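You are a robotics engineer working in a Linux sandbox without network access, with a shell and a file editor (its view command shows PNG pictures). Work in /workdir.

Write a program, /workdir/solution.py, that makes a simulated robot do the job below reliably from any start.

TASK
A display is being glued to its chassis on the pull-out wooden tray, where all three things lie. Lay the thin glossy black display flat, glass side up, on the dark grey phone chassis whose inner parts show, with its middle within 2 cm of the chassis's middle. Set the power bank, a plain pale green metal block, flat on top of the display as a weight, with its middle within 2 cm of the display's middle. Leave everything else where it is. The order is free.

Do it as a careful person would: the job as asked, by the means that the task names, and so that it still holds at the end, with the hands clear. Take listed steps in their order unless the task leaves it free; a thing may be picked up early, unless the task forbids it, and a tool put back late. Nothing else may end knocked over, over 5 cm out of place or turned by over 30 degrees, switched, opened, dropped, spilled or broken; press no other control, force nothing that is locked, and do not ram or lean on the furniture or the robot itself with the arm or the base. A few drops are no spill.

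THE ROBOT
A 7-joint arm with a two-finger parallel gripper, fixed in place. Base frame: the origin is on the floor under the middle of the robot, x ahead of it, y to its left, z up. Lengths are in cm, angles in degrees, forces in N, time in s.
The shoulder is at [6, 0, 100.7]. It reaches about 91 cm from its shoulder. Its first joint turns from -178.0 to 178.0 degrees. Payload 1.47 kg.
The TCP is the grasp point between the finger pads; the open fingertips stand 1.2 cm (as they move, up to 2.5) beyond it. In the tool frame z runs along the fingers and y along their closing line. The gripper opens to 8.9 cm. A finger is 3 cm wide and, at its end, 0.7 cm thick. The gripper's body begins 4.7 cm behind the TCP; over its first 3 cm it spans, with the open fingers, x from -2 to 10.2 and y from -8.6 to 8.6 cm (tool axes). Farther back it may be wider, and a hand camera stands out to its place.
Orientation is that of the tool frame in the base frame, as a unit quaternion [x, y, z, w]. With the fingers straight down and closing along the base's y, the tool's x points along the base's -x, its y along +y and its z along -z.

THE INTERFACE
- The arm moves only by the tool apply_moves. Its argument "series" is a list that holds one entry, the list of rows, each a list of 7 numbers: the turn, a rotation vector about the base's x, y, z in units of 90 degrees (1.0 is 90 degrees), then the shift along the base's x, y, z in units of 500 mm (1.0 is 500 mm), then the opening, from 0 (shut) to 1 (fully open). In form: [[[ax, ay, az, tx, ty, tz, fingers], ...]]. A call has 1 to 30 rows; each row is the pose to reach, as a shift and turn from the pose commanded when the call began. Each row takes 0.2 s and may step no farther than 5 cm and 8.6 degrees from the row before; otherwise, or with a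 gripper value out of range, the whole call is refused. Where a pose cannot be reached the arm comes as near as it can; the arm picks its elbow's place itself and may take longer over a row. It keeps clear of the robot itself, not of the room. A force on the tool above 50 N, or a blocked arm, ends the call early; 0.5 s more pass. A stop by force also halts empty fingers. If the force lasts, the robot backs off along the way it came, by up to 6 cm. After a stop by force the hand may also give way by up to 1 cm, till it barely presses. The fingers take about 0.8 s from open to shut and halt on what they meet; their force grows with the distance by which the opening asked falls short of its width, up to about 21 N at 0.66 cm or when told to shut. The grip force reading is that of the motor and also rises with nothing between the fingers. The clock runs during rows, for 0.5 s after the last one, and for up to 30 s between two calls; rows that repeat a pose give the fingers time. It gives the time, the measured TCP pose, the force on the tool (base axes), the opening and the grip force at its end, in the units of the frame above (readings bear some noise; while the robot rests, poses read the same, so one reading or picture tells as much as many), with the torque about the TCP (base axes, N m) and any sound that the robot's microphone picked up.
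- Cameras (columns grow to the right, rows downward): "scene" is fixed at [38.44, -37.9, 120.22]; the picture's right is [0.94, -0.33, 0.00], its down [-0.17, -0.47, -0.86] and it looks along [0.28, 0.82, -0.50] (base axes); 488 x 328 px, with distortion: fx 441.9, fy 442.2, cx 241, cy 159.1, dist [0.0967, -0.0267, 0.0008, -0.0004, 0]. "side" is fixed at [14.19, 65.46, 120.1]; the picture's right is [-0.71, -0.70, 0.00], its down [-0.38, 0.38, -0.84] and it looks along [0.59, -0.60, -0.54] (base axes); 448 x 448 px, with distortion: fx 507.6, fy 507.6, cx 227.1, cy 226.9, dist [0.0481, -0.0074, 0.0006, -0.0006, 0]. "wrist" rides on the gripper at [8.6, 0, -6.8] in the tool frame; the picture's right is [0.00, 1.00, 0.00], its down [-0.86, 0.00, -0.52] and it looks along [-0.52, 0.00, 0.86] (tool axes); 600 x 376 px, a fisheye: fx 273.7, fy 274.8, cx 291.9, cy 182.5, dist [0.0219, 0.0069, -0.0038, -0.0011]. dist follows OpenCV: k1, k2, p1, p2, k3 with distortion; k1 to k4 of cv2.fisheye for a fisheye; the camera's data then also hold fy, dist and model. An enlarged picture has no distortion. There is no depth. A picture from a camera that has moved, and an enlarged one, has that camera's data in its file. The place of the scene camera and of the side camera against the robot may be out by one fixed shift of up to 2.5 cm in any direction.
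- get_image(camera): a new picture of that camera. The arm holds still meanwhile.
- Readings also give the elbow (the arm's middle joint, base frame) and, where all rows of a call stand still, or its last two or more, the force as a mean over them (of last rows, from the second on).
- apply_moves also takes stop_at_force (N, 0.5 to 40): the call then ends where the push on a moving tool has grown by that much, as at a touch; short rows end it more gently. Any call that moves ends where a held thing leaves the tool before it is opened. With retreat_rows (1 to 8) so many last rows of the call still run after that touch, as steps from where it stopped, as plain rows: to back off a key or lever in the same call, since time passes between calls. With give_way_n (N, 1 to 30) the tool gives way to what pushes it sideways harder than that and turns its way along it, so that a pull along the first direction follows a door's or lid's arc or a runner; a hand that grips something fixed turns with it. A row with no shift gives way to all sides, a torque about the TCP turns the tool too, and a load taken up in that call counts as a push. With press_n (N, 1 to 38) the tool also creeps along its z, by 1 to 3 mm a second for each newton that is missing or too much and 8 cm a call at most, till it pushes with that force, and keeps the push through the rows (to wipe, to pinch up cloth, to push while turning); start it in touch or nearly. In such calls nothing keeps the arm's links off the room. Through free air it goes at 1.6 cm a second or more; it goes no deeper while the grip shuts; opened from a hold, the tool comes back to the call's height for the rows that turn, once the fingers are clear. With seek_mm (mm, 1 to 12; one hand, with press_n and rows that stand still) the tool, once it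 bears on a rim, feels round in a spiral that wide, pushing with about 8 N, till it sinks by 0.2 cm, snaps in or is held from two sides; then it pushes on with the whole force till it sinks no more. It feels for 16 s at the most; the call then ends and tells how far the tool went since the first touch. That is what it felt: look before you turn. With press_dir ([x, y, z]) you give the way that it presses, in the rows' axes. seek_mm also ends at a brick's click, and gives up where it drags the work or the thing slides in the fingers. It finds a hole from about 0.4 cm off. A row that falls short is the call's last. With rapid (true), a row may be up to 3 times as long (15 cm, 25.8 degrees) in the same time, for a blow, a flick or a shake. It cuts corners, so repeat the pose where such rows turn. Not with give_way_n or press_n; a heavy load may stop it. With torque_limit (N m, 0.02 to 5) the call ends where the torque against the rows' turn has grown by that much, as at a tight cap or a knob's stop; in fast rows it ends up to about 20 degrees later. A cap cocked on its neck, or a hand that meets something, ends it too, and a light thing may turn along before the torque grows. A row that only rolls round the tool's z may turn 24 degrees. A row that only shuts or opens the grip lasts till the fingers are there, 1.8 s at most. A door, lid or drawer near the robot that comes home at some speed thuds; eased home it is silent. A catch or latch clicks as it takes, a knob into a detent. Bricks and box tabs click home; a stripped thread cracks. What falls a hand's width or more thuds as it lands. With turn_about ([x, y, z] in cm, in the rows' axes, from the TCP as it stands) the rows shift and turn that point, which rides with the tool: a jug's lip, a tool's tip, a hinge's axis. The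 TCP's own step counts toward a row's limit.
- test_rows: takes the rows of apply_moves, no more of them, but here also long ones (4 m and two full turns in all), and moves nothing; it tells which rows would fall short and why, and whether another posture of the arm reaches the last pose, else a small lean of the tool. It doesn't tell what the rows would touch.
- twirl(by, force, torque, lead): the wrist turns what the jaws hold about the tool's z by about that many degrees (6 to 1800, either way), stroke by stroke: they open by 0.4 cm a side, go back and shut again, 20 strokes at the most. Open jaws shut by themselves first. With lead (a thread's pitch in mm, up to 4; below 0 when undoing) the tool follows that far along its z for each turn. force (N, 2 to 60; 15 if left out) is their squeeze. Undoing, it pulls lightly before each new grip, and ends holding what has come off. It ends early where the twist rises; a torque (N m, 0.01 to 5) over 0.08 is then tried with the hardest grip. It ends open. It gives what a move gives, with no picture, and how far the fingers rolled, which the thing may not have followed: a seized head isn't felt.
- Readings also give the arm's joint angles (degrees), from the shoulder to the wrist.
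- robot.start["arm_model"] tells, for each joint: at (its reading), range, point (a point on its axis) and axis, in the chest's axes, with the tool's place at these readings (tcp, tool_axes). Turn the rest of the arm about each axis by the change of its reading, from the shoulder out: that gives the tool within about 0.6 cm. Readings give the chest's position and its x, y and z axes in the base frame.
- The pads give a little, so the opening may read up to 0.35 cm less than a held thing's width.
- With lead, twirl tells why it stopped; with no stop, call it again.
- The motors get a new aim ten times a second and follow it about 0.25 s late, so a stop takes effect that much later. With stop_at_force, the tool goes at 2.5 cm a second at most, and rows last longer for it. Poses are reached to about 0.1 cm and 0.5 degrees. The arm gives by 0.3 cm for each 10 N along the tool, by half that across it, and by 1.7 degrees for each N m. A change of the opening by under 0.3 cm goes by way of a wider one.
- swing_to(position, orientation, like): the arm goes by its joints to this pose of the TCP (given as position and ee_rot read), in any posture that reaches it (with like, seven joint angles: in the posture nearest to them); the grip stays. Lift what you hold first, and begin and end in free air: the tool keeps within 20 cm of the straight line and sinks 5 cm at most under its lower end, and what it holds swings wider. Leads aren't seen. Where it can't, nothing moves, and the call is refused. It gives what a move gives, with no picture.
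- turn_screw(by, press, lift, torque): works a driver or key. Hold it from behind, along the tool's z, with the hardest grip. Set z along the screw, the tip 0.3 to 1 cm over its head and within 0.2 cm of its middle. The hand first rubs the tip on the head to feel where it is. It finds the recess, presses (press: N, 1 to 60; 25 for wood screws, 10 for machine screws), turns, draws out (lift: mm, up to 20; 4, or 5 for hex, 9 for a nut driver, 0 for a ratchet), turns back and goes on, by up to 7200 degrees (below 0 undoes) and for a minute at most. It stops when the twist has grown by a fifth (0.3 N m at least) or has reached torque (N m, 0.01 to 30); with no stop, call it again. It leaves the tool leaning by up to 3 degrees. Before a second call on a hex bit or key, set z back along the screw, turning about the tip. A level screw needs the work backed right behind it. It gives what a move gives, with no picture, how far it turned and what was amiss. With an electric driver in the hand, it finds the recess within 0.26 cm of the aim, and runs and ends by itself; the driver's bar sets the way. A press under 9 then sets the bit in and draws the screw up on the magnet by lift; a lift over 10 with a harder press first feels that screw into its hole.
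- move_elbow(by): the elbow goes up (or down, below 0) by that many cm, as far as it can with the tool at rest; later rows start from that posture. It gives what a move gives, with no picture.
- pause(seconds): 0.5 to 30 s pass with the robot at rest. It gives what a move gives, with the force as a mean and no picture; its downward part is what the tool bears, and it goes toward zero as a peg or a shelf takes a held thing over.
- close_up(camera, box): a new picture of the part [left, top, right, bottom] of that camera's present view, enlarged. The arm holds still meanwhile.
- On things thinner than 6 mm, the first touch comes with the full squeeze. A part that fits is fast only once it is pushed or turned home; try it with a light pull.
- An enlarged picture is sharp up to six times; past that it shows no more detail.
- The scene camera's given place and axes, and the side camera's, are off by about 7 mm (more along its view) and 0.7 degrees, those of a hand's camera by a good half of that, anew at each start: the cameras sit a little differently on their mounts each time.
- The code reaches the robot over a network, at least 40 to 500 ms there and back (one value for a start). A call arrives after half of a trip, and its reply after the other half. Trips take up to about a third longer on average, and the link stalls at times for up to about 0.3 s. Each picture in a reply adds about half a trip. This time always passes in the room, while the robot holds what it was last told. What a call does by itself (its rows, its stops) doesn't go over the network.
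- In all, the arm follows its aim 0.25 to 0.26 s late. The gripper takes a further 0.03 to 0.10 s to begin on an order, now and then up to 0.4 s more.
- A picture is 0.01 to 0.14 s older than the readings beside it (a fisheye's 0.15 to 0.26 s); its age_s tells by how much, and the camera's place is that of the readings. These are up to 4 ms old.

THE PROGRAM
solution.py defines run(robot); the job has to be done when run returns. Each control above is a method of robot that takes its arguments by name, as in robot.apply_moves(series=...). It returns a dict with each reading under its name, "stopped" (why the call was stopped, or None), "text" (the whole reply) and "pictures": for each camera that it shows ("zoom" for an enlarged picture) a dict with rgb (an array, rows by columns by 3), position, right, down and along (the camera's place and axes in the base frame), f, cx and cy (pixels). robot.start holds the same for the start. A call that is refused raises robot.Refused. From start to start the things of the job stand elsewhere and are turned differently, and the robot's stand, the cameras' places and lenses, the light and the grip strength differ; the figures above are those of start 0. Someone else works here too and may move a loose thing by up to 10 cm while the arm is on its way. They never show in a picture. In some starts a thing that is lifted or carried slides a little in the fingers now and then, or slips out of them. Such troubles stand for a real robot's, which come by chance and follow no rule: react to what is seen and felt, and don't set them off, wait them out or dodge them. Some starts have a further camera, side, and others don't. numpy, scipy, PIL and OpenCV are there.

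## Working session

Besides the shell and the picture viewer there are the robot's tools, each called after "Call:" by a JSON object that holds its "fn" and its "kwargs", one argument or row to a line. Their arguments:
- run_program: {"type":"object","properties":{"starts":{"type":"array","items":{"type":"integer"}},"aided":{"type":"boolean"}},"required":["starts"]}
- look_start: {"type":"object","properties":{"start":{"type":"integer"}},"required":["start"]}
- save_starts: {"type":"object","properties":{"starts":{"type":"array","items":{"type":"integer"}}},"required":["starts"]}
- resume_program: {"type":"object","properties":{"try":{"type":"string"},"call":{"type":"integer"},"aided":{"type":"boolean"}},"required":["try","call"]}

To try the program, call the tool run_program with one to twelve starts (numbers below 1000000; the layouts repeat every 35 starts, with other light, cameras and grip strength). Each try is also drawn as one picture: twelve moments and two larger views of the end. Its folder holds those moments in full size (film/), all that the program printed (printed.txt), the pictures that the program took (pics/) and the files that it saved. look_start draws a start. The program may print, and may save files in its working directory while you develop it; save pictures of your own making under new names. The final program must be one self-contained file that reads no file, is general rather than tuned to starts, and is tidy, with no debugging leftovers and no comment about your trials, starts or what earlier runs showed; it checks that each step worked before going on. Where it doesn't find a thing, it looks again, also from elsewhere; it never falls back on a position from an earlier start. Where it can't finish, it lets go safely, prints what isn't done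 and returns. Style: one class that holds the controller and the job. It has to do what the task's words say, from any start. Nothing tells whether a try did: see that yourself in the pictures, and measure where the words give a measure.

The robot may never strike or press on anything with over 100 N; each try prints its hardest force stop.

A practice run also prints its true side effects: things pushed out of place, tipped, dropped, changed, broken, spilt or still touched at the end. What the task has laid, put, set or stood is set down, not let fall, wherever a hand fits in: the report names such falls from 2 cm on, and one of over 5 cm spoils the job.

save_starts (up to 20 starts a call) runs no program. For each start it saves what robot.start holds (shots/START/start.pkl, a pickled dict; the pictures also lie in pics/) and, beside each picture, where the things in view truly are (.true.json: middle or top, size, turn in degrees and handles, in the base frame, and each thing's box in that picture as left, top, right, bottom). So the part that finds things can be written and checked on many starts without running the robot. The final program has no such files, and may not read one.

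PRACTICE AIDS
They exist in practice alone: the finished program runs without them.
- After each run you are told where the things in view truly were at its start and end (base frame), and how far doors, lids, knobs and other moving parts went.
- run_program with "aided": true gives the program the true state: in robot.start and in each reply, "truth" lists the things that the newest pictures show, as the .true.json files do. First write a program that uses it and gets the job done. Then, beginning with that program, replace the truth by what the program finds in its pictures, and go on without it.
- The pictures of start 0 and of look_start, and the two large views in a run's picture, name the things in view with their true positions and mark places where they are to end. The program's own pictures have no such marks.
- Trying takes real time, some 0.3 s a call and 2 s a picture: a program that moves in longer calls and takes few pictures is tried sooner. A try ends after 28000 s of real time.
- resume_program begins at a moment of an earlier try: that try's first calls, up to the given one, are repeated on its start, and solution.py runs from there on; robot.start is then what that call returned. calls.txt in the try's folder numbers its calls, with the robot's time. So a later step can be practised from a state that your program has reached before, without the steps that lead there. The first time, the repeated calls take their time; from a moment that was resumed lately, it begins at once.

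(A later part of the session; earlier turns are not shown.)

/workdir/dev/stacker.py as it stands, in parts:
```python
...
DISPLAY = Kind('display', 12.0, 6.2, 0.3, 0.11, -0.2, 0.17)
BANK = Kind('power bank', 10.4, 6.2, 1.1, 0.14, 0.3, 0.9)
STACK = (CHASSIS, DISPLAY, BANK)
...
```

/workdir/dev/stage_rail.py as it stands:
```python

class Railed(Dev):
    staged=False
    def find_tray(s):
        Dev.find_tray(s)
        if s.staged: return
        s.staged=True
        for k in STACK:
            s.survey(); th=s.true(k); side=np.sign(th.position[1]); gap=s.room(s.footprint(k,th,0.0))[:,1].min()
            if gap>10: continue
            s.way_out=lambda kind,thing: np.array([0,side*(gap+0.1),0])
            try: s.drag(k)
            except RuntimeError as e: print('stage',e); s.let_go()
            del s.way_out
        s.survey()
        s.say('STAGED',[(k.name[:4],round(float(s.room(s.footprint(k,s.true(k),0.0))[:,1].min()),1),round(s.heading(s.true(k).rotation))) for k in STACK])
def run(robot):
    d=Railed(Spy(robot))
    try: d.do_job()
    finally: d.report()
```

Call:
{"fn": "run_program", "kwargs": {
  "starts": [33,6,4,9],
  "aided": true
}}

```text
start 33: the program ran to its end; ended at 203 s after 89 calls; force stops 0; side effects: none; picture: runs/032_start33/film.png
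truly, at the start (base frame, cm): old display middle [42.0, 56.6, 67.1], turned -45.0 degrees; dark phone chassis middle [42.3, 41.5, 67.3], turned -128.0 degrees; power bank middle [72.4, 15.3, 67.5], turned -45.0 degrees; rubber band middle [56.1, 39.0, 67.1]; metal bracket middle [59.5, 36.5, 67.1], turned -100.0 degrees; stickered sliding door middle [72.1, 36.0, 88.0], slid to 0.0 (shut 27.0, open 0.0); inner sliding door middle [72.9, 37.4, 88.0], slid to 0.0 (shut 36.0, open 0.0); small parts bag middle [61.0, 41.3, 67.3]; display backing plate middle [66.5, 36.2, 67.0], turned -15.0 degrees; pull-out tray middle [63.1, 43.0, 66.3], slid to 20.0 (shut 0.0, open 20.0); new display middle [59.8, 47.6, 67.1], turned -52.0 degrees; clear box lid middle [76.6, 32.7, 70.6], turned -76.0 degrees; flex connector middle [58.6, 55.6, 78.1], turned 35.0 degrees; yellow cleaning cloth middle [62.3, 49.7, 67.9]; clear parts box middle [76.6, 32.7, 68.7], turned -76.0 degrees
truly, at the end (base frame, cm): old display middle [42.4, 41.6, 67.8], turned 52.0 degrees; dark phone chassis middle [42.3, 41.5, 67.3], turned -128.0 degrees; power bank middle [42.6, 41.8, 68.5], turned 53.0 degrees; stickered sliding door middle [72.1, 36.0, 88.0], slid to 0.0 (shut 27.0, open 0.0); inner sliding door middle [72.9, 37.4, 88.0], slid to 0.0 (shut 36.0, open 0.0); rubber band middle [56.1, 39.0, 67.1]; metal bracket middle [59.5, 36.5, 67.1], turned -100.0 degrees; small parts bag middle [60.7, 41.0, 67.3]; flex connector middle [58.6, 55.6, 78.1], turned 35.0 degrees; display backing plate middle [66.6, 36.2, 67.0], turned -15.0 degrees; pull-out tray middle [63.1, 43.0, 66.3], slid to 19.99 (shut 0.0, open 20.0); new display middle [59.8, 47.6, 67.1], turned -52.0 degrees; yellow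 cleaning cloth middle [62.3, 49.7, 67.9]; clear box lid middle [76.6, 32.7, 70.6], turned -76.0 degrees; red opening pick middle [60.2, 60.9, 78.0], turned -8.0 degrees; clear parts box middle [76.6, 32.7, 68.7], turned -76.0 degrees
truly, parts that move: stickered sliding door slides from 270 (shut) to 0 (open) mm: 0 at the start, 0 to 0 on the way, 0 at the end; inner sliding door slides from 360 (shut) to 0 (open) mm: 0 at the start, 0 to 0 on the way, 0 at the end; pull-out tray slides from 0 (shut) to 200 (open) mm: 200 at the start, 199.9 to 200 on the way, 199.9 at the end; switch board rocker turns from -9 (shut) to 9 (open) degrees: -9 at the start, -9 to -9 on the way, -9 at the end; grey wicket flap turns from 0 (shut) to 88 (open) degrees: 0 at the start, 0 to 0 on the way, 0 at the end
31s drag display
stage the arm was stopped (stopped in row 3: the held thing left the tool; the commanded pose is now the measured one)
49s    op 3.69 z 4.7 stopped in row 3: the held thing left the tool; th
54s drag power bank
73s STAGED [('chas', 10.2, -83), ('disp', 0.2, 3), ('powe', -0.0, 0)]
77s drag display
115s grasp disp [9.0, 26.0, 0.0] 3 [0.0, 0.0, 0.2, 0.0] lvl 0.0 op 6.19 F 17.7
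153s grasp powe [7.3, -28.2, 0.0] 0 [0.0, 0.0, 1.0, 0.0] lvl 0.82 op 6.2 F 16.9
Trouble: the power bank slipped out of the fingers.
154s    op 5.27 z 4.7 None
179s grasp powe [7.3, -28.2, 0.0] -2 [0.0, -0.2, 1.0, 8.0] lvl 0.78 op 6.18 F 17.0
Done: the display lies on the chassis, with the power bank on top.
202s RESULT d-c [0.1 0.1 0.5] b-d [0.2 0.2 0.7] tilt [0, 0] level 67.0 range -0.6 cpu 41

start 6: the program ran to its end; ended at 261 s after 109 calls; force stops 0; side effects: none; picture: runs/032_start6/film.png
truly, at the start (base frame, cm): old display middle [43.1, 53.5, 67.1], turned -45.0 degrees; dark phone chassis middle [53.7, 31.1, 67.3], turned 45.0 degrees; power bank middle [78.6, 11.6, 67.5], turned -45.0 degrees; rubber band middle [59.6, 35.4, 67.1]; flex connector middle [62.2, 52.1, 78.1], turned 34.0 degrees; metal bracket middle [63.1, 32.9, 67.1], turned -100.0 degrees; scrap antenna bezel middle [57.4, 61.3, 78.7], turned -162.0 degrees; small parts bag middle [64.6, 37.7, 67.3]; new display middle [63.3, 44.1, 67.1], turned -52.0 degrees; red opening pick middle [63.8, 57.3, 78.0], turned -8.0 degrees; yellow cleaning cloth middle [65.8, 46.1, 67.9]; flip cover middle [54.7, 61.9, 67.6], turned -52.0 degrees; pull-out tray middle [66.7, 39.4, 66.3], slid to 20.0 (shut 0.0, open 20.0); switch board rocker middle [39.5, 71.9, 71.5], turned to -9.0 degrees (shut -9.0, open 9.0); phone case middle [60.3, 63.5, 78.2], turned -55.0 degrees; stickered sliding door middle [75.6, 32.4, 88.0], slid to 0.0 (shut 27.0, open 0.0)
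truly, at the end (base frame, cm): old display middle [53.7, 31.3, 67.8], turned 45.0 degrees; dark phone chassis middle [53.8, 31.1, 67.3], turned 45.0 degrees; power bank middle [53.6, 31.4, 68.5], turned 46.0 degrees; stickered sliding door middle [75.6, 32.4, 88.0], slid to 0.0 (shut 27.0, open 0.0); inner sliding door middle [76.4, 33.8, 88.0], slid to 0.0 (shut 36.0, open 0.0); rubber band middle [59.7, 35.4, 67.1]; metal bracket middle [63.1, 32.9, 67.1], turned -100.0 degrees; small parts bag middle [64.5, 37.6, 67.3]; flex connector middle [62.2, 52.1, 78.1], turned 34.0 degrees; display backing plate middle [70.1, 32.6, 67.0], turned -15.0 degrees; pull-out tray middle [66.7, 39.4, 66.3], slid to 19.99 (shut 0.0, open 20.0); new display middle [63.3, 44.1, 67.1], turned -52.0 degrees; yellow cleaning cloth middle [65.8, 46.1, 67.9]; clear box lid middle [80.1, 29.1, 70.6], turned -76.0 degrees; camera module middle [77.4, 29.9, 67.6], turned -45.0 degrees; red opening pick middle [63.8, 57.3, 78.0], turned -8.0 degrees
truly, parts that move: pull-out tray slides from 0 (shut) to 200 (open) mm: 200 at the start, 199.9 to 200 on the way, 199.9 at the end; switch board rocker turns from -9 (shut) to 9 (open) degrees: -9 at the start, -9 to -9 on the way, -9 at the end; stickered sliding door slides from 270 (shut) to 0 (open) mm: 0 at the start, 0 to 0 on the way, 0 at the end; inner sliding door slides from 360 (shut) to 0 (open) mm: 0 at the start, 0 to 0 on the way, 0 at the end; grey wicket flap turns from 0 (shut) to 88 (open) degrees: 0 at the start, 0 to 0 on the way, 0 at the end
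35s drag display
57s drag power bank
78s STAGED [('chas', 20.9, 89), ('disp', 7.8, 6), ('powe', -0.2, -1)]
103s grasp disp [9.3, 19.9, 0.0] 7 [0.0, 0.0, 0.2, 0.0] lvl 0.04 op 6.2 F 23.1
146s grasp powe [8.6, -28.4, 0.0] 0 [0.0, 0.0, 1.0, 16.0] lvl 0.79 op 6.21 F 23.4
Trouble: the power bank slipped out of the fingers.
150s    op 5.27 z 5.2 stopped in row 8: the held thing left the tool; th
177s grasp powe [7.9, -21.7, 0.0] 1 [0.0, 0.0, 0.3, 0.0] lvl 0.01 op 6.2 F 23.8
Trouble: the power bank slipped out of the fingers.
180s    op 5.27 z 4.0 stopped in row 2: the held thing left the tool; th
207s grasp powe [7.9, -21.7, 0.0] 2 [0.0, 0.0, 0.3, 0.0] lvl 0.03 op 6.2 F 24.0
Trouble: the power bank slipped out of the fingers.
209s    op 5.27 z 4.1 None
236s grasp powe [8.1, -21.6, 0.0] 3 [0.0, 0.0, 0.3, 8.0] lvl 0.01 op 6.2 F 23.4
Done: the display lies on the chassis, with the power bank on top.
260s RESULT d-c [-0.1  0.2  0.5] b-d [-0.1  0.1  0.7] tilt [0, 0] level 67.0 range 0.1 cpu 46

start 4: the program ran to its end; ended at 182 s after 75 calls; force stops 0; side effects: none; picture: runs/032_start4/film.png
truly, at the start (base frame, cm): old display middle [51.5, 52.8, 67.1], turned -45.0 degrees; dark phone chassis middle [60.8, 31.1, 67.3], turned 45.0 degrees; power bank middle [82.0, 14.1, 67.5], turned -45.0 degrees; metal bracket middle [70.1, 32.9, 67.1], turned -100.0 degrees; rubber band middle [66.7, 35.4, 67.1]; stickered sliding door middle [82.7, 32.4, 88.0], slid to 0.0 (shut 27.0, open 0.0); inner sliding door middle [83.5, 33.8, 88.0], slid to 0.0 (shut 36.0, open 0.0); small parts bag middle [71.6, 37.7, 67.3]; display backing plate middle [77.2, 32.6, 67.0], turned -15.0 degrees; pull-out tray middle [73.7, 39.4, 66.3], slid to 20.0 (shut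 0.0, open 20.0); camera module middle [85.6, 27.1, 67.6], turned -15.0 degrees; camera module middle [84.4, 29.8, 67.6], turned -45.0 degrees; clear box lid middle [87.2, 29.1, 70.6], turned -76.0 degrees; new display middle [70.4, 44.1, 67.1], turned -52.0 degrees; clear parts box middle [87.2, 29.1, 68.7], turned -76.0 degrees
truly, at the end (base frame, cm): old display middle [60.8, 31.3, 67.8], turned 46.0 degrees; dark phone chassis middle [60.8, 31.1, 67.3], turned 45.0 degrees; power bank middle [60.9, 31.4, 68.5], turned 46.0 degrees; stickered sliding door middle [82.7, 32.4, 88.0], slid to 0.0 (shut 27.0, open 0.0); inner sliding door middle [83.5, 33.8, 88.0], slid to 0.0 (shut 36.0, open 0.0); rubber band middle [66.7, 35.4, 67.1]; metal bracket middle [70.2, 32.9, 67.1], turned -100.0 degrees; small parts bag middle [71.6, 37.6, 67.3]; flex connector middle [69.2, 52.1, 78.1], turned 34.0 degrees; display backing plate middle [77.2, 32.6, 67.0], turned -15.0 degrees; pull-out tray middle [73.7, 39.4, 66.3], slid to 19.98 (shut 0.0, open 20.0); new display middle [70.4, 44.1, 67.1], turned -52.0 degrees; yellow cleaning cloth middle [72.9, 46.1, 67.9]; clear box lid middle [87.2, 29.1, 70.6], turned -76.0 degrees; camera module middle [84.4, 29.9, 67.6], turned -45.0 degrees; camera module middle [85.6, 27.1, 67.6], turned -15.0 degrees
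truly, parts that move: stickered sliding door slides from 270 (shut) to 0 (open) mm: 0 at the start, 0 to 0 on the way, 0 at the end; inner sliding door slides from 360 (shut) to 0 (open) mm: 0 at the start, 0 to 0 on the way, 0 at the end; pull-out tray slides from 0 (shut) to 200 (open) mm: 200 at the start, 199.8 to 200 on the way, 199.8 at the end; switch board rocker turns from -9 (shut) to 9 (open) degrees: -9 at the start, -9 to -9 on the way, -9 at the end
33s drag display
55s drag power bank
stage the fingers missed the top of the power bank
68s    op 3.0 z 3.7 None
72s STAGED [('chas', 21.0, 90), ('disp', 0.4, 1), ('powe', 12.5, 0)]
77s drag display
94s    short [66.6, 52.1, -23.0, 78.3, 23.6, 46.0, 172.2] at [12.5 25.7 10.3] aim [12.9 26.1 10.9] askew [-0.3  0.5 -0.1] : [18.21, 23.18, 114.84]
joints allow a turn about the tool's z of: [10.0, -360.0]
chest position: [-0.01, -0.02, 100.7]
chest axes: [[1.0, 0.0, 0.0], [0.0, 1.0, 0.0], [0.0, 0.0, 1.0]]
Trouble: the arm fell short of its aim.
94s    op 2.95 z 10.3 None
119s grasp disp [12.8, 26.0, 0.0] 0 [0.0, 0.0, 0.2, 0.0] lvl 0.05 op 6.18 F 22.9
160s grasp powe [6.4, -15.7, 0.0] 0 [0.0, 0.0, 0.3, 12.0] lvl 0.05 op 6.19 F 24.1
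Done: the display lies on the chassis, with the power bank on top.
182s RESULT d-c [0.  0.2 0.5] b-d [0.1 0.1 0.7] tilt [0, 0] level 66.98 range 0.6 cpu 34

start 9: the program ran to its end; ended at 192 s after 90 calls; force stops 0; side effects: none; picture: runs/032_start9/film.png
truly, at the start (base frame, cm): old display middle [53.2, 48.7, 67.1], turned -45.0 degrees; dark phone chassis middle [53.7, 31.1, 67.3], turned 45.0 degrees; power bank middle [76.8, 11.9, 67.5], turned -45.0 degrees; rubber band middle [59.6, 35.4, 67.1]; metal bracket middle [63.1, 32.9, 67.1], turned -100.0 degrees; small parts bag middle [64.5, 37.7, 67.3]; stickered sliding door middle [75.6, 32.4, 88.0], slid to 0.0 (shut 27.0, open 0.0); new display middle [63.3, 44.1, 67.1], turned -52.0 degrees; flex connector middle [62.2, 52.1, 78.1], turned 35.0 degrees; display backing plate middle [70.1, 32.6, 67.0], turned -15.0 degrees; inner sliding door middle [76.4, 33.9, 88.0], slid to 0.0 (shut 36.0, open 0.0); pull-out tray middle [66.6, 39.4, 66.3], slid to 20.0 (shut 0.0, open 20.0); yellow cleaning cloth middle [65.8, 46.1, 67.9]; scrap antenna bezel middle [57.3, 61.3, 78.7], turned -162.0 degrees; camera module middle [77.3, 29.9, 67.6], turned -45.0 degrees; red opening pick middle [63.7, 57.3, 78.0], turned -8.0 degrees
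truly, at the end (base frame, cm): old display middle [53.9, 31.5, 67.8], turned 45.0 degrees; dark phone chassis middle [54.0, 31.4, 67.3], turned 45.0 degrees; power bank middle [53.6, 31.4, 68.5], turned 46.0 degrees; stickered sliding door middle [75.6, 32.4, 88.0], slid to 0.0 (shut 27.0, open 0.0); inner sliding door middle [76.4, 33.9, 88.0], slid to 0.0 (shut 36.0, open 0.0); rubber band middle [59.6, 35.4, 67.1]; metal bracket middle [63.1, 32.9, 67.1], turned -100.0 degrees; small parts bag middle [64.5, 37.7, 67.3]; flex connector middle [62.2, 52.1, 78.1], turned 35.0 degrees; display backing plate middle [70.1, 32.6, 67.0], turned -15.0 degrees; pull-out tray middle [66.6, 39.4, 66.3], slid to 20.0 (shut 0.0, open 20.0); new display middle [63.3, 44.1, 67.1], turned -52.0 degrees; yellow cleaning cloth middle [65.8, 46.1, 67.9]; clear box lid middle [80.1, 29.1, 70.6], turned -76.0 degrees; camera module middle [77.4, 29.9, 67.6], turned -45.0 degrees; red opening pick middle [63.7, 57.3, 78.0], turned -8.0 degrees
truly, parts that move: stickered sliding door slides from 270 (shut) to 0 (open) mm: 0 at the start, 0 to 0 on the way, 0 at the end; inner sliding door slides from 360 (shut) to 0 (open) mm: 0 at the start, 0 to 0 on the way, 0 at the end; pull-out tray slides from 0 (shut) to 200 (open) mm: 200 at the start, 200 to 200 on the way, 200 at the end; grey wicket flap turns from 0 (shut) to 88 (open) degrees: 0 at the start, 0 to 0 on the way, 0 at the end
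34s drag power bank
54s STAGED [('chas', 20.9, 90), ('disp', 12.4, 0), ('powe', -0.0, 0)]
76s grasp disp [17.4, 16.0, 0.0] 0 [-3.9, 0.0, 0.2, 0.0] lvl 0.02 op 6.18 F 22.5
Trouble: the display slipped out of the fingers.
86s    op 5.3 z 4.3 stopped in row 6: the held thing left the tool; th
110s grasp disp [5.7, 5.0, 0.7] 92 [0.0, 0.0, 0.2, 0.0] lvl -0.03 op 6.2 F 23.5
Trouble: the display slipped out of the fingers.
112s    op 5.3 z 4.1 None
139s grasp disp [5.6, 4.9, 0.7] 91 [-1.6, 0.0, 0.2, 0.0] lvl -0.09 op 6.19 F 22.5
170s grasp powe [7.7, -28.2, 0.0] -1 [0.0, 0.0, 1.0, 12.0] lvl 0.81 op 6.22 F 24.1
Done: the display lies on the chassis, with the power bank on top.
191s RESULT d-c [-0.1  0.1  0.5] b-d [-0.3 -0.1  0.7] tilt [0, 0] level 66.99 range 0.0 cpu 44
```

```bash
cd /workdir/dev && sed -i "s/BANK = Kind('power bank', 10.4, 6.2, 1.1, 0.14, 0.3, 0.9)/BANK = Kind('power bank', 10.4, 6.2, 1.1, 0.14, 0.3, 0.8)/" stacker.py && grep -n "^BANK" stacker.py && cat stacker.py wrap_truth.py stage_rail.py > ../solution.py
```

```text
29:BANK = Kind('power bank', 10.4, 6.2, 1.1, 0.14, 0.3, 0.8)
```

Call:
{"fn": "run_program", "kwargs": {
  "starts": [23,14,25],
  "aided": true
}}

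```text
start 23: the program ran to its end; ended at 202 s after 84 calls; force stops 0; side effects: none; picture: runs/033_start23/film.png
truly, at the start (base frame, cm): old display middle [36.5, 42.8, 67.1], turned -45.0 degrees; dark phone chassis middle [48.3, 29.1, 67.3], turned 38.0 degrees; power bank middle [72.2, 7.0, 67.5], turned -45.0 degrees; stickered sliding door middle [72.1, 28.9, 88.0], slid to 0.0 (shut 27.0, open 0.0); packing tape roll middle [83.2, 18.9, 69.2], turned -55.0 degrees; camera module middle [75.0, 23.5, 67.6], turned -15.0 degrees; inner sliding door middle [72.9, 30.3, 88.0], slid to 0.0 (shut 36.0, open 0.0); clear box lid middle [76.6, 25.6, 70.6], turned -76.0 degrees; clear parts box middle [76.6, 25.6, 68.7], turned -76.0 degrees; camera module middle [73.8, 26.3, 67.6], turned -45.0 degrees; display backing plate middle [66.6, 29.1, 67.0], turned -15.0 degrees; metal bracket middle [59.5, 29.4, 67.1], turned -100.0 degrees; rubber band middle [56.1, 31.9, 67.1]; small parts bag middle [61.0, 34.2, 67.3]; display carton middle [92.6, 29.0, 79.2], turned -43.0 degrees; pull-out tray middle [63.1, 35.9, 66.3], slid to 20.0 (shut 0.0, open 20.0)
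truly, at the end (base frame, cm): old display middle [48.6, 29.1, 67.8], turned 38.0 degrees; dark phone chassis middle [48.3, 29.1, 67.3], turned 38.0 degrees; power bank middle [48.7, 29.1, 68.5], turned 38.0 degrees; stickered sliding door middle [72.1, 28.9, 88.0], slid to 0.0 (shut 27.0, open 0.0); inner sliding door middle [72.9, 30.3, 88.0], slid to 0.0 (shut 36.0, open 0.0); rubber band middle [56.1, 31.9, 67.1]; metal bracket middle [59.6, 29.4, 67.1], turned -100.0 degrees; small parts bag middle [60.9, 34.1, 67.3]; flex connector middle [58.6, 48.6, 78.1], turned 35.0 degrees; display backing plate middle [66.6, 29.1, 67.0], turned -15.0 degrees; pull-out tray middle [63.1, 35.9, 66.3], slid to 19.96 (shut 0.0, open 20.0); new display middle [59.8, 40.6, 67.1], turned -52.0 degrees; yellow cleaning cloth middle [62.3, 42.6, 67.9]; clear box lid middle [76.6, 25.6, 70.6], turned -76.0 degrees; red opening pick middle [60.2, 53.8, 78.0], turned -8.0 degrees; clear parts box middle [76.6, 25.6, 68.7], turned -76.0 degrees
truly, parts that move: stickered sliding door slides from 270 (shut) to 0 (open) mm: 0 at the start, 0 to 0 on the way, 0 at the end; inner sliding door slides from 360 (shut) to 0 (open) mm: 0 at the start, 0 to 0 on the way, 0 at the end; pull-out tray slides from 0 (shut) to 200 (open) mm: 200 at the start, 199.6 to 200 on the way, 199.6 at the end; switch board rocker turns from -9 (shut) to 9 (open) degrees: -9 at the start, -9 to -9 on the way, -9 at the end; grey wicket flap turns from 0 (shut) to 88 (open) degrees: 0 at the start, 0 to 0 on the way, 0 at the end
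39s drag display
60s drag power bank
80s STAGED [('chas', 17.9, 83), ('disp', 0.4, 0), ('powe', 0.1, 0)]
84s drag display
122s grasp disp [8.3, 26.9, 0.0] 0 [0.0, 0.0, 0.2, 0.0] lvl 0.03 op 6.19 F 22.5
142s drag power bank
181s grasp powe [7.4, -26.4, 0.0] -1 [0.0, 0.0, 0.3, 0.0] lvl 0.03 op 6.21 F 24.1
Done: the display lies on the chassis, with the power bank on top.
202s RESULT d-c [0.3 0.  0.5] b-d [0.1 0.  0.7] tilt [0, 0] level 66.99 range -0.3 cpu 47

start 14: the program ran to its end; ended at 183 s after 77 calls; force stops 0; side effects: none; picture: runs/033_start14/film.png
truly, at the start (base frame, cm): old display middle [52.4, 46.7, 67.1], turned -45.0 degrees; dark phone chassis middle [50.2, 27.6, 67.3], turned 45.0 degrees; power bank middle [74.2, 9.0, 67.5], turned -45.0 degrees; rubber band middle [56.1, 31.9, 67.1]; metal bracket middle [59.5, 29.4, 67.1], turned -100.0 degrees; stickered sliding door middle [72.1, 28.9, 88.0], slid to 0.0 (shut 27.0, open 0.0); inner sliding door middle [72.9, 30.3, 88.0], slid to 0.0 (shut 36.0, open 0.0); small parts bag middle [61.0, 34.2, 67.3]; flex connector middle [58.6, 48.6, 78.1], turned 35.0 degrees; new display middle [59.8, 40.6, 67.1], turned -52.0 degrees; pull-out tray middle [63.1, 35.9, 66.3], slid to 20.0 (shut 0.0, open 20.0); display backing plate middle [66.6, 29.1, 67.0], turned -15.0 degrees; yellow cleaning cloth middle [62.4, 42.6, 67.9]; red opening pick middle [60.2, 53.8, 78.0], turned -8.0 degrees; scrap antenna bezel middle [53.8, 57.8, 78.7], turned -162.0 degrees; camera module middle [73.8, 26.3, 67.6], turned -45.0 degrees
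truly, at the end (base frame, cm): old display middle [50.2, 27.7, 67.8], turned 44.0 degrees; dark phone chassis middle [50.2, 27.6, 67.3], turned 45.0 degrees; power bank middle [50.2, 27.7, 68.5], turned 45.0 degrees; stickered sliding door middle [72.1, 28.9, 88.0], slid to 0.0 (shut 27.0, open 0.0); inner sliding door middle [72.9, 30.3, 88.0], slid to 0.0 (shut 36.0, open 0.0); rubber band middle [56.1, 31.9, 67.1]; metal bracket middle [59.5, 29.4, 67.1], turned -100.0 degrees; small parts bag middle [60.9, 34.1, 67.3]; flex connector middle [58.6, 48.6, 78.1], turned 35.0 degrees; display backing plate middle [66.6, 29.1, 67.0], turned -15.0 degrees; pull-out tray middle [63.1, 35.9, 66.3], slid to 20.0 (shut 0.0, open 20.0); new display middle [59.8, 40.6, 67.1], turned -52.0 degrees; yellow cleaning cloth middle [62.3, 42.6, 67.9]; clear box lid middle [76.6, 25.6, 70.6], turned -76.0 degrees; camera module middle [73.8, 26.3, 67.6], turned -45.0 degrees; camera module middle [75.0, 23.5, 67.6], turned -15.0 degrees
truly, parts that move: stickered sliding door slides from 270 (shut) to 0 (open) mm: 0 at the start, 0 to 0 on the way, 0 at the end; inner sliding door slides from 360 (shut) to 0 (open) mm: 0 at the start, 0 to 0 on the way, 0 at the end; pull-out tray slides from 0 (shut) to 200 (open) mm: 200 at the start, 199.9 to 200 on the way, 200 at the end; switch board rocker turns from -9 (shut) to 9 (open) degrees: -9 at the start, -9 to -9 on the way, -9 at the end
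37s drag power bank
56s STAGED [('chas', 20.9, 90), ('disp', 13.3, 0), ('powe', 0.1, 0)]
60s drag display
99s grasp disp [17.9, 16.3, 0.0] 0 [-4.7, 0.0, 0.2, 0.0] lvl 0.04 op 6.21 F 20.8
120s drag power bank
160s grasp powe [7.8, -26.2, 0.0] 0 [0.0, 0.0, 0.3, 0.0] lvl 0.02 op 6.19 F 22.0
Done: the display lies on the chassis, with the power bank on top.
182s RESULT d-c [0.  0.1 0.5] b-d [0.  0.  0.7] tilt [0, 0] level 66.98 range -0.2 cpu 41

start 25: the program ran to its end; ended at 224 s after 94 calls; force stops 0; side effects: none; picture: runs/033_start25/film.png
truly, at the start (base frame, cm): old display middle [34.4, 50.1, 67.1], turned -45.0 degrees; dark phone chassis middle [46.7, 31.1, 67.3], turned 45.0 degrees; power bank middle [66.3, 14.3, 67.5], turned -45.0 degrees; stickered sliding door middle [68.6, 32.4, 88.0], slid to 0.0 (shut 27.0, open 0.0)
truly, at the end (base frame, cm): old display middle [46.5, 30.9, 67.8], turned 45.0 degrees; dark phone chassis middle [46.7, 31.1, 67.3], turned 45.0 degrees; power bank middle [46.6, 30.9, 68.5], turned 45.0 degrees; stickered sliding door middle [68.6, 32.4, 88.0], slid to 0.0 (shut 27.0, open 0.0); inner sliding door middle [69.3, 33.8, 88.0], slid to 0.0 (shut 36.0, open 0.0); rubber band middle [52.6, 35.4, 67.1]; metal bracket middle [56.0, 32.9, 67.1], turned -100.0 degrees; small parts bag middle [57.3, 37.6, 67.3]; flex connector middle [55.1, 52.1, 78.1], turned 35.0 degrees; display backing plate middle [63.0, 32.7, 67.0], turned -15.0 degrees; pull-out tray middle [59.6, 39.4, 66.3], slid to 19.99 (shut 0.0, open 20.0); new display middle [56.3, 44.1, 67.1], turned -52.0 degrees; yellow cleaning cloth middle [58.7, 46.1, 67.9]; clear box lid middle [73.0, 29.1, 70.6], turned -76.0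 degrees; camera module middle [70.3, 29.9, 67.6], turned -45.0 degrees; camera module middle [71.5, 27.1, 67.6], turned -15.0 degrees
truly, parts that move: stickered sliding door slides from 270 (shut) to 0 (open) mm: 0 at the start, 0 to 0 on the way, 0 at the end; inner sliding door slides from 360 (shut) to 0 (open) mm: 0 at the start, 0 to 0 on the way, 0 at the end; pull-out tray slides from 0 (shut) to 200 (open) mm: 200 at the start, 199.9 to 200 on the way, 199.9 at the end; switch board rocker turns from -9 (shut) to 9 (open) degrees: -9 at the start, -9 to -9 on the way, -9 at the end; grey wicket flap turns from 0 (shut) to 88 (open) degrees: 0 at the start, 0 to 0 on the way, 0 at the end
28s drag display
49s drag power bank
72s STAGED [('chas', 20.7, 90), ('disp', 0.2, 0), ('powe', 0.1, 0)]
80s drag display
119s grasp disp [9.3, 26.2, 0.0] 0 [0.0, 0.0, 0.2, 0.0] lvl 0.04 op 6.19 F 22.8
Trouble: the display slipped out of the fingers.
130s    op 5.06 z 4.3 stopped in row 8: the held thing left the tool; th
137s drag power bank
175s grasp powe [7.2, -25.6, 0.0] 0 [0.0, 0.0, 0.3, 0.0] lvl 0.07 op 6.2 F 24.0
Trouble: the power bank slipped out of the fingers.
176s    op 5.27 z 4.0 None
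202s grasp powe [7.2, -25.6, 0.0] 0 [0.5, 0.0, 0.3, 8.0] lvl 0.05 op 6.2 F 24.7
Done: the display lies on the chassis, with the power bank on top.
224s RESULT d-c [-0.2 -0.2  0.5] b-d [0.1 0.  0.7] tilt [0, 0] level 66.97 range -0.5 cpu 45
```

```bash
cd /workdir && cp dev/stacker.py solution.py && cp dev/stacker.py dev/stacker_034.py && diff dev/stacker_027.py solution.py; awk 'length>120' solution.py; python -m pyflakes solution.py 2>&1 | head; ls runs | sed 's/.*start//' | sort -n | uniq | tail -5
```

```text
4c4
< x runs inward from the inner face of the front lip, y to the left, z up from the tray's floor.
---
> x runs inward from the inner face of the front lip, y to the left from the middle, z up from the tray's floor.
29c29
< BANK = Kind('power bank', 10.4, 6.2, 1.1, 0.14, 0.3, 0.9)
---
> BANK = Kind('power bank', 10.4, 6.2, 1.1, 0.14, 0.3, 0.8)
35,36c35,36
< TRAY_HALF_WIDTH = 31.5
< LIP_WIDTH, LIP_HEIGHT = 1.2, 1.4
---
> TRAY_HALF_WIDTH = 31.4  # to the inner faces of the side rails
> LIP_LENGTH, LIP_WIDTH, LIP_HEIGHT, RAIL_HEIGHT = 67.0, 1.2, 1.4, 0.8
285c285
<                   for x, heading in ((5.5, 90), (7.5, 0)) for y in np.arange(-26.0, 27.0)]
---
>                   for x, heading in ((5.5, 90), (7.5, 0)) for y in np.arange(-24.0, 25.0)]
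303,304c303,304
<             by_lip = LIP_HEIGHT - np.maximum(tips[:, 0], 0.0) / FINGER_TAPER
<             floor = (np.maximum(self.ground(tips, kind, 0.15), by_lip) - tips[:, 2]).max()
---
>             by_rim = ([LIP_HEIGHT, RAIL_HEIGHT] - np.maximum(self.room(tips), 0.0) / FINGER_TAPER).max(axis=1)
>             floor = (np.maximum(self.ground(tips, kind, 0.15), by_rim) - tips[:, 2]).max()
324c324
<         from_lip = min(tips[:, 0].min() - 0.25, self.footprint(kind, target, 0.2)[:, 0].min())
---
>         room = np.vstack([self.room(tips) - 0.25, self.room(self.footprint(kind, target, 0.2))]).min(axis=0)
327c327
<         end.position[0] += np.clip(-from_lip, 0.0, 1.0)
---
>         end.position[:2] += np.clip(-room, 0.0, 1.0) * [1, -np.sign(end.position[1])]
356c356,357
<             return others.mean() + 0.05 * max(0.0, thing.position[0] + shift[0] - CROSSWISE_DEPTH + 2.5)
---
>             return (others.mean() + 0.1 * np.maximum(0.0, 1.0 - self.room(points).min(axis=0)).sum()
>                     + 0.05 * max(0.0, thing.position[0] + shift[0] - CROSSWISE_DEPTH + 2.5))
437a439,443
>     @staticmethod
>     def room(points):
>         """How far each point is inside of the lip, and inside of the nearer side rail."""
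>         return np.column_stack([points[:, 0], TRAY_HALF_WIDTH - np.abs(points[:, 1])])
> 
547a554
>         self.centre_frame()
610,615c617,630
<         """Shift the frame along the lip to the middle of the lip's length."""
<         along = np.arange(-55.0, 55.0, 0.5)
<         wood = [np.clip(-self.tones(np.stack(np.broadcast_arrays(x, along, LIP_HEIGHT), -1))[1] / 0.35, 0, 1)
<                 for x in (-0.6, 0.6)]
<         width = np.ones(round(4 * TRAY_HALF_WIDTH))
<         middle = along[np.convolve(np.nan_to_num(wood[0] - wood[1]), width, 'same').argmax()]
---
>         """Shift the frame to the tray's middle: roughly by the lip's length, then by the dark side rails."""
>         def tones(xs, ys, z):
>             points = np.stack(np.meshgrid(xs, ys, z, indexing='ij'), -1)[:, :, 0]
>             return np.where(self.hidden(points), np.nan, self.tones(points))
> 
>         along = np.arange(-60.0, 60.0, 0.5)
>         on_lip, behind = np.clip(-tones((-0.6, 0.6), along, LIP_HEIGHT)[1] / 0.35, 0, 1)
>         rough = along[np.convolve(np.nan_to_num(on_lip - behind), np.ones(round(2 * LIP_LENGTH)), 'same').argmax()]
>         middles, darkening = rough + np.arange(-5.0, 5.0, 0.1), 0.0
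>         for side in (-1, 1):
>             inner, outer = (tones(np.arange(1.0, 17.0), middles + side * (TRAY_HALF_WIDTH + gap), 0.0)[0]
>                             for gap in (-0.35, 0.35))
>             darkening += np.nansum(np.clip(inner - outer, -0.8, 0.8), axis=0)
>         middle = middles[darkening.argmax()]
626c641
<         spot = max((np.array([x, y, 0.0]) for x in (5.0, 7.0, 9.0) for y in np.arange(-24.0, 25.0)),
---
>         spot = max((np.array([x, y, 0.0]) for x in (5.0, 7.0, 9.0) for y in np.arange(-20.0, 25.0)),
774c789,790
<         dark = np.clip((-bright - 0.3) / 0.4, 0, 1) * (np.abs(green) < 0.35)
---
>         shade = (-0.2, -0.5) if kind is CHASSIS else (-0.3, -0.7)    # a sheen makes the chassis look pale
>         dark = np.clip((bright - shade[0]) / (shade[1] - shade[0]), 0, 1) * (np.abs(green) < 0.35)
801c817,820
<         if kind is DISPLAY:
---
>         # A second map asks for a darker tone, so that a thing stands out from the shadows round it.
>         if kind is CHASSIS:
>             maps.append(self.likeness(DISPLAY, grid))
>         elif kind is DISPLAY:
python3.13: No module named pyflakes
260
292
324
357
389
```

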